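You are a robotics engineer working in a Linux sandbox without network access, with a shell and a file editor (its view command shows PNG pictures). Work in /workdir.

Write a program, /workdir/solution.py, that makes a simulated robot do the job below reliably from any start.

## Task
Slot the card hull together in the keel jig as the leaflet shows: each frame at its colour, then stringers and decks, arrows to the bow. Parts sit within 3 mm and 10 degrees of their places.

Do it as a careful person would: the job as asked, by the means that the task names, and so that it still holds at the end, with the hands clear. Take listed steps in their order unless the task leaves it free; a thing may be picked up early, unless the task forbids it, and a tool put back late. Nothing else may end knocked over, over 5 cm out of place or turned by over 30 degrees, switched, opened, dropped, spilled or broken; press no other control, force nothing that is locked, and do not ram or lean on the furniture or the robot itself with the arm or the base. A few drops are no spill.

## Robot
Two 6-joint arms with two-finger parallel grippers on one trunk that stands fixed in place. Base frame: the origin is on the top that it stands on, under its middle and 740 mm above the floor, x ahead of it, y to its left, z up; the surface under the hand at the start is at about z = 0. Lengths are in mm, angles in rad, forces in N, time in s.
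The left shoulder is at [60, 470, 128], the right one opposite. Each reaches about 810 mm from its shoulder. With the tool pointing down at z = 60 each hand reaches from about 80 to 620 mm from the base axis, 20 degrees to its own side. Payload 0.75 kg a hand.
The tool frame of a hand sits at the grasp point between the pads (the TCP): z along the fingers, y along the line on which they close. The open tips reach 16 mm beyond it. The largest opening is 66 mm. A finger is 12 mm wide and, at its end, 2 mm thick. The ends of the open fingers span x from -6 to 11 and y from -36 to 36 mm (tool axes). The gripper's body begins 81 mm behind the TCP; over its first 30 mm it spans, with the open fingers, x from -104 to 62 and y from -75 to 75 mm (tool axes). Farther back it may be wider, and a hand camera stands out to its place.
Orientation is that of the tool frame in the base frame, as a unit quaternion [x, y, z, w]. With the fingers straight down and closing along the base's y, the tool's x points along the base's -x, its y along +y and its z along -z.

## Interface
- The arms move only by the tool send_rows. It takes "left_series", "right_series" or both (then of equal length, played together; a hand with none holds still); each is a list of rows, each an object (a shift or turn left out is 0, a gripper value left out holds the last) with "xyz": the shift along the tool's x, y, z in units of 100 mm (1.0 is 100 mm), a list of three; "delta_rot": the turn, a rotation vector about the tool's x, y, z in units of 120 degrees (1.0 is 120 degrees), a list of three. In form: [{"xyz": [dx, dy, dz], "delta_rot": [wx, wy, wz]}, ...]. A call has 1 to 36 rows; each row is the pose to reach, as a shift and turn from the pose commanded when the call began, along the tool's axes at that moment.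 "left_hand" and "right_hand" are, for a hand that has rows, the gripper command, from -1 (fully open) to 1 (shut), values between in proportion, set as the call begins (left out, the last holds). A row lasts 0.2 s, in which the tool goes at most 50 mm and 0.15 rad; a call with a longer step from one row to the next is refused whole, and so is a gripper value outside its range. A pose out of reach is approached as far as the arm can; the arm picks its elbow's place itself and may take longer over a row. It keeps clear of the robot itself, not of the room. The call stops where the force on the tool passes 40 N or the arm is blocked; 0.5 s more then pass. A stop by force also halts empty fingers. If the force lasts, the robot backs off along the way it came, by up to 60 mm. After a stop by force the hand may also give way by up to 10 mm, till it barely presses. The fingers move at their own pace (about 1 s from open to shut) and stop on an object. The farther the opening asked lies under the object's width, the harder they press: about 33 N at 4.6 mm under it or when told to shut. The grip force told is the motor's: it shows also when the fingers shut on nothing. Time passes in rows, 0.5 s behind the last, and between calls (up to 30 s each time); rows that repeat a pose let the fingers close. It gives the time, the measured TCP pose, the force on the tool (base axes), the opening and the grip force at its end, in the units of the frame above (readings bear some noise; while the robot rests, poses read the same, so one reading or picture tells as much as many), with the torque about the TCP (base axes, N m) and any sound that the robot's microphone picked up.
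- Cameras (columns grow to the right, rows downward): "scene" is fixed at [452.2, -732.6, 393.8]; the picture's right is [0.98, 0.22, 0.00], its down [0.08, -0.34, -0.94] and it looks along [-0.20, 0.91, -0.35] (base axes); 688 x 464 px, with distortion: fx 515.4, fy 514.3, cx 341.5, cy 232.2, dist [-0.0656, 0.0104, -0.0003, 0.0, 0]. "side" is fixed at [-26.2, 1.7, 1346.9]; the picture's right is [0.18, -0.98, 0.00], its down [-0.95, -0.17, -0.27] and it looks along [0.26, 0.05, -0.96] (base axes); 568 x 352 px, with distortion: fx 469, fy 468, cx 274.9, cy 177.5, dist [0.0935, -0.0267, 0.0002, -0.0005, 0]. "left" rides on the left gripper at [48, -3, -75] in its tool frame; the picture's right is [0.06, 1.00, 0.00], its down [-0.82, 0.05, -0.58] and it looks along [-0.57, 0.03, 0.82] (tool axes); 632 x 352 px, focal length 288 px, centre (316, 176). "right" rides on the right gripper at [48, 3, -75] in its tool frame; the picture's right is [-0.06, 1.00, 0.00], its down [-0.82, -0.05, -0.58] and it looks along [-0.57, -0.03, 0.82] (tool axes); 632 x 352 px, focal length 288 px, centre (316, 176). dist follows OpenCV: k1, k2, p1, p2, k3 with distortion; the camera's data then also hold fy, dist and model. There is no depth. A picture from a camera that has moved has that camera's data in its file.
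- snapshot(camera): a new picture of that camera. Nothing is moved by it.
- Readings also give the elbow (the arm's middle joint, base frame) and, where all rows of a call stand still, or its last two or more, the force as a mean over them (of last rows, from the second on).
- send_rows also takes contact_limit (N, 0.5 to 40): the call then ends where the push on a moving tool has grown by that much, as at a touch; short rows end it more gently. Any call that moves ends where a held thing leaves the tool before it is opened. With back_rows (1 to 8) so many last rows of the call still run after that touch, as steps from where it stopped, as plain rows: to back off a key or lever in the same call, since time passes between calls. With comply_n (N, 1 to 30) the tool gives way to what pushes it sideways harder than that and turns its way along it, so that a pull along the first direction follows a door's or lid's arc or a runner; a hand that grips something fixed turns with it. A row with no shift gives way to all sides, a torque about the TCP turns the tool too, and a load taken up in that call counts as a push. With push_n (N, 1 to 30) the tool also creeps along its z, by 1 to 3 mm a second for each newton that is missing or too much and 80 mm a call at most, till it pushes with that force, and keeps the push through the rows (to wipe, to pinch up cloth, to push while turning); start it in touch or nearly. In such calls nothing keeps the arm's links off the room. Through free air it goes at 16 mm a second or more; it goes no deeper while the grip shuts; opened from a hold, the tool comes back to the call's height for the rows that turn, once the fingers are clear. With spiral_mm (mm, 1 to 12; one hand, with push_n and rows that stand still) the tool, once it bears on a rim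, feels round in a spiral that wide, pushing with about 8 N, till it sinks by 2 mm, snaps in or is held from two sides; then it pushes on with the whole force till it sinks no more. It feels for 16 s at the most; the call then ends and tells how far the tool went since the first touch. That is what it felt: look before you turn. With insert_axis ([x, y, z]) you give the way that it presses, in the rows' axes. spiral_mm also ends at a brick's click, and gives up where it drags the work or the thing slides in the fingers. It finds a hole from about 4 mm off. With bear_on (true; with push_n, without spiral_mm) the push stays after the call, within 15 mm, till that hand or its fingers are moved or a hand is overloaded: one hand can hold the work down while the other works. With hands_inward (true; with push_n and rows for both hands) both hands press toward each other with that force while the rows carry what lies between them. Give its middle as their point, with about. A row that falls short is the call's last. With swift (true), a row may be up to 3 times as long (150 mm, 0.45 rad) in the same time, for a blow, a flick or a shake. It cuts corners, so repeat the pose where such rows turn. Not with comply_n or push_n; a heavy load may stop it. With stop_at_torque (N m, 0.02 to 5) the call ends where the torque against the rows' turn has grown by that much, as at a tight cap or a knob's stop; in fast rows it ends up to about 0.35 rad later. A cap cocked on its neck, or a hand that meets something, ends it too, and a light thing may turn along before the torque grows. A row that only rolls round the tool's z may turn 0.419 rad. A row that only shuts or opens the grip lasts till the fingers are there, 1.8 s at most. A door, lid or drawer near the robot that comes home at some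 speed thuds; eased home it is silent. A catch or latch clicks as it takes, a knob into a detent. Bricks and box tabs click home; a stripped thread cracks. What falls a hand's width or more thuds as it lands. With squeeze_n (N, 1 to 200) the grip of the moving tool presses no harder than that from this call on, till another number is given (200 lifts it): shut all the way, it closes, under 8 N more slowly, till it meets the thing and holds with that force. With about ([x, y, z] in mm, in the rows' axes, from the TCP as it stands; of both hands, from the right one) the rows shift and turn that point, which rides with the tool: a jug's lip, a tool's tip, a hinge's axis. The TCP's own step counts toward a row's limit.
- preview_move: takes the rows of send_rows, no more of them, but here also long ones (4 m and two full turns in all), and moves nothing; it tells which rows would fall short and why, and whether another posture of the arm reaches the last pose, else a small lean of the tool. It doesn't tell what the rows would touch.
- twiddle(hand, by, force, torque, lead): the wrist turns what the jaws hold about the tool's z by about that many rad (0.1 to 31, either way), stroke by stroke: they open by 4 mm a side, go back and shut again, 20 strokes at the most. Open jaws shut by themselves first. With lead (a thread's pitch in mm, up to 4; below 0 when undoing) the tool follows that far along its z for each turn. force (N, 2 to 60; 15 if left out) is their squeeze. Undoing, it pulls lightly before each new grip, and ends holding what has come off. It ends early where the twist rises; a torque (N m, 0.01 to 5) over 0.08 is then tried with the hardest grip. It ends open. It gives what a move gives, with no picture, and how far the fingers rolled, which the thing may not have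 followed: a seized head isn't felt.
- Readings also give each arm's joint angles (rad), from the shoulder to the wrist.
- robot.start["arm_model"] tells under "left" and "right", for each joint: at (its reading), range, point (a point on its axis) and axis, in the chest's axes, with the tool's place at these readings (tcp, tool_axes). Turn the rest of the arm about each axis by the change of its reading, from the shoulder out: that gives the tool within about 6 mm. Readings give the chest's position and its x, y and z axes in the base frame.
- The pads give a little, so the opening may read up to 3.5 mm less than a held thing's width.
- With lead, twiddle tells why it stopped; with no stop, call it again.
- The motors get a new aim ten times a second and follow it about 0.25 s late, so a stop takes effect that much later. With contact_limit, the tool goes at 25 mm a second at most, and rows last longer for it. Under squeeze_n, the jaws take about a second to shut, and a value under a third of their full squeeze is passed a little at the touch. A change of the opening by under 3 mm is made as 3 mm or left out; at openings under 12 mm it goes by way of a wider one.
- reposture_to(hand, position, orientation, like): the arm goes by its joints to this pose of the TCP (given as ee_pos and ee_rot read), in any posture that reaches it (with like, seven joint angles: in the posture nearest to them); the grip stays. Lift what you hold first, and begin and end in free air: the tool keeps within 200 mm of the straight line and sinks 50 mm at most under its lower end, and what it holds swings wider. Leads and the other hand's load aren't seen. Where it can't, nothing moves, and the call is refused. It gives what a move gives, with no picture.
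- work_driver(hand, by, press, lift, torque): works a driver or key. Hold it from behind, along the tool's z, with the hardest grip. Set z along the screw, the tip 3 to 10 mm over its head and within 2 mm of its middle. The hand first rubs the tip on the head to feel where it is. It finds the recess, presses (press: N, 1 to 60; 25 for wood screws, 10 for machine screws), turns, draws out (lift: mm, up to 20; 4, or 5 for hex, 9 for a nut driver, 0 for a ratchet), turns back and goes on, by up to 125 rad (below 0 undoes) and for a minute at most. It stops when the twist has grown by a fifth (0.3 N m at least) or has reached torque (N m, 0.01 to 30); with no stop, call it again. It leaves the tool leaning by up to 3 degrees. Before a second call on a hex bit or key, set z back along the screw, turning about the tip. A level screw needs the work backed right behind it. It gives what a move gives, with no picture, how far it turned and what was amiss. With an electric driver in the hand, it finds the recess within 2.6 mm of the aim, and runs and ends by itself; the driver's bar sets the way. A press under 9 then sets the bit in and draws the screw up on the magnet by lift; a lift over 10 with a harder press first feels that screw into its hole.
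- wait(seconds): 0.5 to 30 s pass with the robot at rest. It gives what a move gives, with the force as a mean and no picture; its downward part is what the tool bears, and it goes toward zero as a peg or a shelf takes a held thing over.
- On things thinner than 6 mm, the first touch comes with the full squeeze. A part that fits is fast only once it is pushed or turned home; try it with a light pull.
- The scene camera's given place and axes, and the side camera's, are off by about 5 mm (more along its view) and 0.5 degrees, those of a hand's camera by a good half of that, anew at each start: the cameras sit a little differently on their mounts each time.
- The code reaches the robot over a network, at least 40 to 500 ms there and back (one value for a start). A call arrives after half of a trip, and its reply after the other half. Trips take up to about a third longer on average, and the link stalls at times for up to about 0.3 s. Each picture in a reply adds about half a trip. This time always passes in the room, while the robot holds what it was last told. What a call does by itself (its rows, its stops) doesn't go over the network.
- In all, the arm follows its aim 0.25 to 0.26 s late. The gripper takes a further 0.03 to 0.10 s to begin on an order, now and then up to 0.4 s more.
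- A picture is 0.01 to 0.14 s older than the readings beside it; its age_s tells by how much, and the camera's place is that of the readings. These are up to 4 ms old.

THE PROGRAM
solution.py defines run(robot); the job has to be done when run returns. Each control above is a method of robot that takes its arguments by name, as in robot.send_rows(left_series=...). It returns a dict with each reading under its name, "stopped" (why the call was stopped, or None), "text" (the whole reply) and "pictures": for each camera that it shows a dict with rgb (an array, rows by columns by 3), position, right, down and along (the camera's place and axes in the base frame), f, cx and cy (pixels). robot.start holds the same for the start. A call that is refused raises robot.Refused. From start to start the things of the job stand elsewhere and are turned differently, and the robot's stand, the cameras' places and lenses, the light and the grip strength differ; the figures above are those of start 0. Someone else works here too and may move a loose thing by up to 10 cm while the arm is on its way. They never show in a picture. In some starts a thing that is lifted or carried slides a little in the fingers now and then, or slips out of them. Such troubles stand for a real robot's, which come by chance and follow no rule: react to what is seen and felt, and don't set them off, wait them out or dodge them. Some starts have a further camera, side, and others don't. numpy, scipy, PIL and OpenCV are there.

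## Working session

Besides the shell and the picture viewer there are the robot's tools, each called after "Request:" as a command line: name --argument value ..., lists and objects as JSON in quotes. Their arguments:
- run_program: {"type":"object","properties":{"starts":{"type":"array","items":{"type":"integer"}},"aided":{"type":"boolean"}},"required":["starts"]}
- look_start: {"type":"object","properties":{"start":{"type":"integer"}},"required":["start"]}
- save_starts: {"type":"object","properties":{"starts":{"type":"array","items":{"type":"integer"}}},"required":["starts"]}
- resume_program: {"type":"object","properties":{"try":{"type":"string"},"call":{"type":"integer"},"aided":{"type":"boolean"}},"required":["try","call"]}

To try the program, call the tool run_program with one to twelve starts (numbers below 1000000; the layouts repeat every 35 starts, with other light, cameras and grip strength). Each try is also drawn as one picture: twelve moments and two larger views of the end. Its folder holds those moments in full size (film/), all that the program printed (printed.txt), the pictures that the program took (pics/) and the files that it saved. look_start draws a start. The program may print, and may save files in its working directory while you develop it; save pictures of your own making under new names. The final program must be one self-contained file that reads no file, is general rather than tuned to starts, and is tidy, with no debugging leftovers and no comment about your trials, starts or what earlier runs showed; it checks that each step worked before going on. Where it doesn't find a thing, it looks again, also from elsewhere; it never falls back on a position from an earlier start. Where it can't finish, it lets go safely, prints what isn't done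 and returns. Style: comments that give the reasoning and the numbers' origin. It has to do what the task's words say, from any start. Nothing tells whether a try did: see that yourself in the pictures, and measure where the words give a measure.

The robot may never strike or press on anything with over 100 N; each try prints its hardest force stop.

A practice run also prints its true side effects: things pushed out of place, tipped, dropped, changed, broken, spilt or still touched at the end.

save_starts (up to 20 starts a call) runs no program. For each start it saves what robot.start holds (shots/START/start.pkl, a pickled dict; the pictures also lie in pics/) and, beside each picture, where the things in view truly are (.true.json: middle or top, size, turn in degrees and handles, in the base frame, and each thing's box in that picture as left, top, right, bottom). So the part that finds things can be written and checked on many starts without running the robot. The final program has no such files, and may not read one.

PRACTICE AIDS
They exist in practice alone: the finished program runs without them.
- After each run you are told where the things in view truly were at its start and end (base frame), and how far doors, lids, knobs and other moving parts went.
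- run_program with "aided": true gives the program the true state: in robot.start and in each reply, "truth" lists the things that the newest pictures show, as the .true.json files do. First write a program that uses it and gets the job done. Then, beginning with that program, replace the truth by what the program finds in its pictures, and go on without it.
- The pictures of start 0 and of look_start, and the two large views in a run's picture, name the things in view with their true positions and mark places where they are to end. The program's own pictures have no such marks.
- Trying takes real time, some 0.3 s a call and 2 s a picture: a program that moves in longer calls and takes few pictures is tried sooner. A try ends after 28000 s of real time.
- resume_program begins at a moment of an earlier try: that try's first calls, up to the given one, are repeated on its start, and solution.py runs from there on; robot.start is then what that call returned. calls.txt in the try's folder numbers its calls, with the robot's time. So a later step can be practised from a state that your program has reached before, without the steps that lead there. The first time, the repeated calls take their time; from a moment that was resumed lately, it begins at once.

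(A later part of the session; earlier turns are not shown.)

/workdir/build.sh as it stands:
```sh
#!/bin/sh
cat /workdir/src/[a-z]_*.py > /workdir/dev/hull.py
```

```bash
cd /workdir; cat src/d_world.py
```

```text
# ---------------------------------------------------------------- the filter

class Body:
    """A shape whose pose the filter keeps: on the bench or, if it has a holder, in that hand or body."""

    def __init__(self, world, name, shape):
        self.world, self.name, self.shape = world, name, shape
        self.index = world.reserve(np.ones(6))
        self.anchor = self.holder = None  # no anchor: its place isn't known

    def put(self, anchor, doubt, about=(0, 0, 0)):
        self.anchor = anchor
        self.world.forget(self.index, spread(0.01, 0.01))
        self.loosen(doubt, about)

    def loosen(self, doubt, about=(0, 0, 0)):
        """Allows that it has shifted, or turned about one of its points, since it was last seen."""
        spreading = adjoint(shift(*about)) * doubt
        self.world.covariance[np.ix_(self.index, self.index)] += spreading @ spreading.T

    def stress(self, points):
        """How much each of its edge points counts in a fit."""
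        return 1.0

    def own(self):
        return self.anchor @ nudge(self.world.x[self.index])

    def locate(self):
        """Its pose on the bench, and the twist that each of the filter's states gives that."""
        frame, slopes = self.holder.locate() if self.holder else (np.eye(4), self.world.blank())
        place = frame @ self.own()
        slopes[:, self.index] = adjoint(place)
        return place, slopes

    @property
    def place(self):
        return self.locate()[0]


class FixedCamera:
    def __init__(self, world, picture):
        self.world, self.read = world, picture.read
        self.index = world.reserve(spread((5, 5, 10), 0.5))  # as far off as the task says

    def camera(self):
        base, slopes = self.world.base()
        place = base @ self.read @ nudge(self.world.x[self.index])
        slopes[:, self.index] = adjoint(place)
        return place, slopes


def climb(score, covariance, random, counts, keep=25):
    """The best twist under a Gaussian prior, by drawing ever closer round the best draws.

    score(twists, stage) rates many twists at once; it should judge more sharply at later stages.
    """
    values, axes = np.linalg.eigh(covariance)
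    scale = axes * np.sqrt(np.maximum(values, 0))
    best, scatter = np.zeros((1, 6)), 1.3 * np.eye(6)
    for stage, count in enumerate(counts):
        draws = best[random.integers(len(best), size=count)] + random.normal(size=(count, 6)) @ scatter
        draws[:len(best)] = best
        marks = score(draws @ scale.T, stage) - 0.003 * np.sum(draws**2, 1)
        best = draws[np.argsort(-marks)[:keep]]
        scatter = 0.5 * np.linalg.cholesky(np.cov(best.T) + 1e-5 * np.eye(6)).T
    return scale @ best[0]


def least_steps(slopes, covariance):
    """The least unlikely steps of the state that bring about each of six twists."""
    gain = covariance @ slopes.T
    return gain @ inv(slopes @ gain + 1e-10 * np.eye(6))


class World:
    """What is known of the bench, the arms and the parts: one state x with its covariance."""

    def __init__(self):
        self.x, self.covariance = np.zeros(0), np.zeros((0, 0))
        self.random = np.random.default_rng(0)
        self.hands, self.parts = [], []
        # The search for the bench starts in the middle of what both arms reach, and is wide.
        self.stand, self.index = shift(350, 50), self.reserve(spread((60, 80, 1), (0.15, 0.15, 4)))
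        self.bench = Body(self, 'bench', bench_shape())
        self.bench.put(np.eye(4), np.zeros(6))
        self.edges = []  # what the last fit found of each body in each picture

    def reserve(self, doubt):
        first, count = len(self.x), len(doubt)
        self.x, self.covariance = np.pad(self.x, (0, count)), np.pad(self.covariance, (0, count))
        index = np.arange(first, first + count)
        self.forget(index, doubt)
        return index

    def forget(self, index, doubt, kept=0.0):
        """Lets states fade to zero, where they have the given doubt; kept is the share that stays."""
        self.x[index] *= kept
        self.covariance[index] *= kept
        self.covariance[:, index] *= kept
        self.unsettle(index, doubt * np.sqrt(1 - kept**2))

    def unsettle(self, index, doubt):
        self.covariance[index, index] += doubt**2

    def blank(self):
        return np.zeros((6, len(self.x)))

    def base(self):
        """The robot's base in the bench frame, and its slopes."""
        slopes = self.blank()
        slopes[:, self.index] = -np.eye(6)
        return inv(self.stand @ nudge(self.x[self.index])), slopes

    def bodies(self):
        return [self.bench] + [part for part in self.parts if part.anchor is not None]

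    def screens(self, viewer):
        return [item for hand in self.hands for item in hand.screens(hand is not viewer)]

    def draw(self, picture, viewer, extra=(), without=()):
        items = [(body.shape, body.place) for body in self.bodies() if body not in without]
        return Drawing(picture, viewer.camera()[0], list(extra) + items + self.screens(viewer))

    def shows(self, picture, viewer, body):
        """Whether enough of a body is in view to seek it."""
        return len(self.draw(picture, viewer).edges(self.bodies().index(body))[0]) >= 30

    def relative(self, body, camera):
        """A body's pose in a camera's axes, and the slopes of that."""
        (place, slopes), back = body.locate(), inv(camera[0])
        return back @ place, adjoint(back) @ (slopes - camera[1])

    def lock(self, picture, viewer):
        """Brings the model roughly onto a picture that it is far from, by the hues of whole faces."""
        camera = viewer.camera()
        drawing = Drawing(picture, camera[0], [(body.shape, body.place) for body in self.bodies()])
        faces, points = drawing.surface(4)
        # The table's far reaches are left out: the model knows nothing of what stands there.
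        near = (np.abs(carry(camera[0], points)[:, :2] + (25, 0)) < (215, 400)).all(1)
        chosen = self.random.permutation(np.flatnonzero(near))[:700]
        if len(chosen) < 100:
            return
        balance = np.float32((0.3, 1, 1))  # brightness counts least, as shadows aren't drawn
        points, wanted = points[chosen].astype(np.float32), drawing.hues[faces[chosen]] * balance
        free = (Drawing(picture, camera[0], self.screens(viewer)).face < 0).astype(np.float32)[..., None]
        free[[0, -1]] = free[:, [0, -1]] = 0
        blurs = (7, 5, 3.5, 2.5, 2, 1.5, 1.5)
        layers = {b: cv2.GaussianBlur(np.dstack([picture.hues * balance * free, free]), (0, 0), b) for b in set(blurs)}

        def likeness(twists, stage):
            v, w = (part[:, None].astype(np.float32) for part in (twists[:, :3], twists[:, 3:]))
            step = v + np.cross(w, points)
            seen = sample(layers[blurs[stage]], picture.pixels(points + step + np.cross(w, step) / 2))
            weight = seen[..., 3:]
            seen, total = seen[..., :3] / np.maximum(weight, 0.05), weight.sum(1, keepdims=True) + 1
            a, b = (c - np.sum(weight * c, 1, keepdims=True) / total for c in (seen, wanted))
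            ab, aa, bb = (np.sum(weight * c, (1, 2)) for c in (a * b, a * a, b * b))
            return ab / np.sqrt(aa * bb + 1e-6) * np.minimum(1, total.ravel() / 250)

        slopes = self.relative(self.bench, camera)[1]
        twist = climb(likeness, slopes @ self.covariance @ slopes.T, self.random, (1500, 600, 400, 400, 300, 300, 300))
        self.x += least_steps(slopes, self.covariance) @ twist

    def measure(self, views, bodies, covariance, widest):
        """Seeks steps of colour across the model's edges, each body's as far as it is in doubt."""
        found = []
        for picture, viewer in views:
            drawing, camera = self.draw(picture, viewer), viewer.camera()
            for index, body in enumerate(self.bodies()):
                if body not in bodies or not len(body.shape.edges) or not len((edges := drawing.edges(index))[0]):
                    continue
                points, pixels, normals, expected, fellows = edges
                place, slopes = self.relative(body, camera)
                rows = picture.slopes(carry(place, points), normals)
                doubt = np.sqrt(np.sum(rows @ (slopes @ covariance @ slopes.T) * rows, 1))
                reach = int(np.clip(3 * np.percentile(doubt, 80) + 3, 3, widest))
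                offsets, weights = picture.steps(pixels, normals, expected, reach)
                # Points on one edge share its error in the model, so many count little more than a few.
                worth = body.stress(points) / (1 + fellows / 10)
                found.append(dict(picture=picture, viewer=viewer, body=body, points=points, pixels=pixels,
                                  normals=normals, offsets=offsets, weights=weights, worth=worth,
                                  rows=rows, slopes=slopes, doubt=doubt))
        return found

    def search(self, found, covariance):
        """Moves the first body, and all that goes with it, to where most edges meet a step."""
        if sum(len(f['rows']) for f in found) < 8:
            return
        lead = found[0]['slopes']
        steps = least_steps(lead, covariance)
        rows = np.vstack([f['rows'] @ (f['slopes'] @ steps) for f in found]).astype(np.float32)
        offsets, weights, worth, doubt = (np.concatenate([f[key] for f in found]).astype(np.float32)
                                          for key in ('offsets', 'weights', 'worth', 'doubt'))
        some = self.random.choice(len(rows), min(len(rows), 250), replace=False, p=worth / worth.sum())
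        rows, offsets, weights = rows[some], offsets[some].T, weights[some].T
        widths = np.geomspace(np.clip(0.5 * np.median(doubt), 1, 3), 0.8, 5).tolist()

        def met(twists, stage):
            moved = twists.astype(np.float32) @ rows.T
            return np.max([w / (1 + ((o - moved) / widths[stage]) ** 2) for o, w in zip(offsets, weights)], 0).mean(1)

        self.x += steps @ climb(met, lead @ covariance @ lead.T, self.random, (1200, 500, 300, 300, 300))

    def refine(self, found, prior, widths):
        """Gauss-Newton steps on the edges and the prior. Gives the covariance that results."""
        known = information = inv(self.covariance)
        for width in widths:
            information, pull = known.copy(), known @ (prior - self.x)
            for f in found:
                place, slopes = self.relative(f['body'], f['viewer'].camera())
                points = carry(place, f['points'])
                gone = np.sum((f['picture'].pixels(points) - f['pixels']) * f['normals'], 1)
                miss, firm = match(f['offsets'] - gone[:, None], f['weights'], width)
                f['support'] = np.average(firm, weights=f['worth'])
                rows = f['picture'].slopes(points, f['normals'])
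                weighted = rows.T * firm * f['worth'] / width**2
                information += slopes.T @ (weighted @ rows) @ slopes
                pull += slopes.T @ (weighted @ miss)
            self.x += solve(information, pull)
        return inv(information)

    def fit(self, views, doubtful, far):
        """Moves the state onto some pictures. Gives the covariance that goes with it, and the edges."""
        prior, covariance, fixed = self.x.copy(), self.covariance, []
        steady = [body for body in self.bodies() if body not in doubtful and body.holder is None]
        for picture, viewer in views:
            if far:
                self.lock(picture, viewer)
                slopes = self.relative(self.bench, viewer.camera())[1]
                covariance = inv(inv(covariance) + slopes.T @ np.diag(spread(6, 1) ** -2) @ slopes)
            found = self.measure([(picture, viewer)], steady, covariance, 14)
            self.search(found, covariance)
            fixed += self.measure([(picture, viewer)], steady, covariance, 5) if far else found
            covariance = self.refine(fixed, prior, (1.5, 1.5, 1, 1))
        # The doubtful bodies are sought one by one, once the rest is in place, in all pictures at once.
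        for body in doubtful:
            riders = [rider for rider in self.bodies() if rider.holder is body and rider not in doubtful]
            self.search(self.measure(views, [body] + riders, covariance, 24), covariance)
        found = self.measure(views, self.bodies(), covariance, 4)
        return self.refine(found, prior, (1.5, 1.2, 1, 0.8, 0.8, 0.8)), found

    def supports(self, body, fewest=12):
        """The share of a body's edge points that the last fit bore out, in each picture that shows it.

        Under 22 points in all tell nothing: so few find some edges anywhere.
        """
        found = [f for f in self.edges if f['body'] is body and len(f['rows']) >= fewest]
        return [f['support'] for f in found] if sum(len(f['rows']) for f in found) >= 22 else []

    def see(self, views, doubtful=(), far=False):
        """Takes pictures in, each with its viewer, and tells if they fitted.

        A true fit bears out 55 to 80 % of the edges and a false one under half, so a poor fit is tried
        again from farther off and the best is kept. A glimpse of the bench is too little to judge by.
        """
        prior, fits = self.x, []
        for attempt in range(4):
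            self.x = prior.copy()
            covariance, self.edges = self.fit(views, doubtful, far or attempt > 1)
            support = min(self.supports(self.bench, 80), default=0.0 if attempt else 1.0)
            fits.append((support, self.x, covariance, self.edges))
            if support > 0.55:
                break
        support, self.x, covariance, self.edges = max(fits, key=lambda fit: fit[0])
        if support < 0.35:
            self.x = prior
            return False
        self.covariance = (covariance + covariance.T) / 2
        return True

    def seek(self, views, part, guesses, about=(0, 0, 0), least=0.42, enough=0.55, also=()):
        """Fits a part from guesses at its pose, each with its doubt, and tells if the best one is borne out.

        Wrong fits reach a support of about 0.35. The first fit that has enough of it is taken. The likelier
        guesses come first, so a later one has to do better by more than the scatter of a fit, 0.03.
        """
        x, covariance = self.x, self.covariance
        best = 0.0, part.anchor, x, covariance
        for guess, doubt in guesses:
            self.x, self.covariance = x.copy(), covariance.copy()
            part.put(guess, doubt, about)
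            supports = self.see(views, [*also, part]) and self.supports(part) or [0.0]
            if min(supports) > least and np.mean(supports) > best[0] + 0.03:
                best = np.mean(supports), guess, self.x, self.covariance
            if min(supports) > enough:
                break
        merit, part.anchor, self.x, self.covariance = best
        return merit > 0
```

```bash
cd /workdir; ./build.sh; cmp dev/hull.py solution.py && echo same; cmp dev/hull_027.py solution.py && echo same027; wc -l solution.py; python3 -m pyflakes solution.py 2>&1 | head; grep -n -i -E "trial|start [0-9]|run [0-9]|debug|open\(|pickle|truth" solution.py | head -20
```

```text
same
same027
2075 solution.py
python3.13: No module named pyflakes
```

```bash
cd /workdir; sed -n 1,200p solution.py
```

```text
"""Slots the card hull together in the keel jig.

The slots are 0.6 mm wider than the card, while the hands lie millimetres and degrees from where
they are read. So nothing is done by readings alone. Models of the bench and the parts are laid over
the hand cameras' pictures, edge on edge, and one Kalman filter keeps what that tells about the arms
and the parts. While one hand sets a part in, the other watches from the side.

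Lengths are in mm and angles in rad unless degrees are named. Poses are 4 x 4 matrices. The bench
frame has its origin on the table under the middle of the frame rack, y to the bow and z up.
"""
import itertools

import cv2
import numpy as np
from numpy.linalg import inv, norm, solve
from scipy.optimize import linear_sum_assignment
from scipy.spatial import ConvexHull
from scipy.spatial.transform import Rotation


# ---------------------------------------------------------------- poses

UP = np.array([0.0, 0.0, 1.0])
DOWN = np.diag([-1.0, 1.0, -1.0])  # the tool with its fingers straight down


def skew(v):
    return np.array([[0, -v[2], v[1]], [v[2], 0, -v[0]], [-v[1], v[0], 0]], float)


def rotation(vector):
    return cv2.Rodrigues(np.asarray(vector, float))[0]


def rotation_vector(matrix):
    q = quaternion(matrix)
    return q[:3] * 2 * np.arctan2(norm(q[:3]), q[3]) / max(norm(q[:3]), 1e-12)


def quaternion(m):
    """[x, y, z, w] with w >= 0, taken from the best conditioned row of the outer product."""
    trace = m[0, 0] + m[1, 1] + m[2, 2]
    outer = np.empty((4, 4))
    outer[:3, :3] = m + m.T + (1 - trace) * np.eye(3)
    outer[3] = outer[:, 3] = m[2, 1] - m[1, 2], m[0, 2] - m[2, 0], m[1, 0] - m[0, 1], 1 + trace
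    q = outer[outer.diagonal().argmax()]
    return q / norm(q) * (1 if q[3] >= 0 else -1)


def from_quaternion(q):
    q = np.asarray(q, float) / norm(q)
    s = skew(q[:3])
    return np.eye(3) + 2 * q[3] * s + 2 * s @ s


def pose(turn=np.eye(3), at=(0, 0, 0)):
    m = np.eye(4)
    m[:3, :3], m[:3, 3] = turn, at
    return m


def shift(x=0.0, y=0.0, z=0.0):
    return pose(at=(x, y, z))


def turn(x=0.0, y=0.0, z=0.0):
    """The pose that turns by a rotation vector given in degrees."""
    return pose(rotation(np.radians([x, y, z])))


def nudge(twist):
    """The pose that shifts by twist[:3] and turns by twist[3:]."""
    return pose(rotation(twist[3:]), twist[:3])


def difference(a, b):
    """The shift and turn that lead from pose a to pose b, in the axes that both are given in."""
    return np.r_[b[:3, 3] - a[:3, 3], rotation_vector(b[:3, :3] @ a[:3, :3].T)]


def adjoint(m):
    """Carries a twist from the axes of pose m to the axes that m is given in."""
    a = np.zeros((6, 6))
    a[:3, :3] = a[3:, 3:] = m[:3, :3]
    a[:3, 3:] = skew(m[:3, 3]) @ m[:3, :3]
    return a


def carry(m, points):
    return np.asarray(points) @ m[:3, :3].T + m[:3, 3]


def heading(m):
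    """The turn of a pose about the vertical, in degrees; a lean does not count."""
    return np.degrees(np.arctan2(m[1, 0] - m[0, 1], m[0, 0] + m[1, 1]))


def spread(shifts, degrees):
    """Standard deviations of a pose: along x, y, z and about x, y, z."""
    return np.r_[np.broadcast_to(shifts, 3), np.radians(np.broadcast_to(degrees, 3))]


# ---------------------------------------------------------------- models

# Colours as the cameras give them on faces that look up; upright faces are about half as bright.
# 'none' stands for whatever hides things and has no colour to rely on.
PAINT = dict(none=(128, 128, 128), table=(235, 205, 150), mat=(65, 113, 80), wood=(190, 152, 90),
             block=(200, 165, 100), card=(175, 150, 92), flute=(148, 137, 100), grey=(180, 188, 154),
             steel=(220, 220, 190), red=(220, 52, 38), orange=(222, 102, 26), yellow=(235, 180, 28),
             green=(26, 120, 75), teal=(50, 170, 150), blue=(57, 117, 205), purple=(110, 65, 125),
             pink=(238, 130, 130), black=(46, 45, 37), white=(225, 235, 208), lawn=(44, 170, 112),
             slate=(155, 163, 146), ink=(30, 30, 30))

# The kit's dimensions, here and in the functions below, are measured from close pictures of it,
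# to about 0.2 mm. All card is 4 thick and all slots are 4.6 wide, most with a mouth 2.5 wider a side.
# Frames in the leaflet's order, bow to stern: half-widths at the top, 20 up, and at the foot.
FRAMES = dict(red=(21, 17.2, 10), orange=(32, 26, 17), yellow=(39, 32.5, 20), green=(44, 37.4, 23),
              teal=(46, 40, 25), blue=(46, 40.6, 26.7), purple=(45, 39.9, 27), pink=(42, 37.2, 25),
              black=(38, 33.3, 22))
UNSLOTTED = ('red', 'orange', 'black')  # the stringers end between orange and black
STATIONS = {colour: 145 - 42 * i for i, colour in enumerate(FRAMES)}  # slots along the keel
TABS = (166, 124, 82, -2, -44, -86, -128, -170)
# Decks in the leaflet's order: colour, half-widths along it, its two slots, its place along the keel.
DECKS = dict(bow=('red', [(31.5, -52), (21, -11), (2, 52)], (10, -32), 156),
             fore=('white', [(46, -62), (44.3, -21), (39.2, 21), (32.3, 62)], (42, -42), 40),
             middle=('lawn', [(45, -41), (46, 0), (46, 41)], (21, -21), -65),
             stern=('slate', [(36.1, -51), (38, -32), (42, 10), (45, 51)], (31, -11), -159))
JIG_X = -118
KEEL_SEAT = shift(JIG_X, 5, 14)
KEEL_REST = shift(138, 5, 6)
STRINGER_RESTS = (shift(74, 0, 6), shift(106, 0, 6))
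RACK_SLOTS = [shift(0, y, 6) for y in range(-160, 161, 40)]


class Shape:
    """Flat faces with a paint each, and the edges at which they meet."""

    def __init__(self):
        self.faces, self.paints, self.normals, self.lifts, self.edges = [], [], [], [], []

    def face(self, points, paint, normal, lift=0.0):
        self.faces.append(np.asarray(points, float))
        self.paints.append(paint)
        self.normals.append(normal)
        self.lifts.append(lift)  # a print is drawn this far over what it is printed on
        return len(self.faces) - 1

    def prism(self, outline, axis, low, high, paint, rim=None):
        outline = np.array(outline, float)
        ahead = np.roll(outline, -1, 0)
        sense = np.sign(np.sum(outline[:, 0] * ahead[:, 1] - outline[:, 1] * ahead[:, 0]))
        a, b = np.insert(outline, axis, low, 1), np.insert(outline, axis, high, 1)
        foot, top = self.face(a, paint, -np.eye(3)[axis]), self.face(b, paint, np.eye(3)[axis])
        for i, d in enumerate(ahead - outline):
            j = (i + 1) % len(outline)
            normal = np.insert(sense * np.array([d[1], -d[0]]) / norm(d), axis, 0)
            side = self.face([a[i], a[j], b[j], b[i]], rim or paint, normal)
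            self.edges += [(a[i], a[j], foot, side), (b[i], b[j], top, side), (a[j], b[j], side, top + 1 + j)]
        return self

    def box(self, x, y, z, paint):
        return self.prism(rectangle(x, y), 2, *z, paint)

    def mark(self, outline, axis, at, paint, facing=1, lift=0.3):
        points = np.insert(np.array(outline, float), axis, at, 1)
        face = self.face(points, paint, facing * np.eye(3)[axis], lift)
        self.edges += [(points[i - 1], points[i], face, face) for i in range(len(points))]
        return self

    def screen(self, points):
        """A convex body that only hides what lies behind it."""
        points = np.array(points, float)
        hull = ConvexHull(points)
        for corners, plane in zip(hull.simplices, hull.equations):
            self.face(points[corners], 'none', plane[:3])
        return self

    def done(self):
        self.corners = np.vstack(self.faces)
        self.cuts = np.cumsum([0] + [len(face) for face in self.faces])
        self.normals, self.lifts = np.array(self.normals, float), np.array(self.lifts)
        self.colours = np.array([PAINT[paint] for paint in self.paints], float)
        self.starts, self.ends = (np.array([e[k] for e in self.edges]).reshape(-1, 3) for k in (0, 1))
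        self.between = np.array([e[2:] for e in self.edges], int).reshape(-1, 2)
        self.wire = np.linspace(self.starts, self.ends, 6).reshape(-1, 3)  # points all along the edges
        return self


def rectangle(x, y):
    return [(x[0], y[0]), (x[1], y[0]), (x[1], y[1]), (x[0], y[1])]


def mirrored(half):
    return half + [(-across, along) for across, along in half[::-1]]


def notch(middle, top, depth):
    """A slot with its mouth, as part of an outline that runs towards lower numbers."""
    return [(middle + x, top - z) for x, z in mirrored([(4.8, 0), (2.3, 4), (2.3, depth)])]
```

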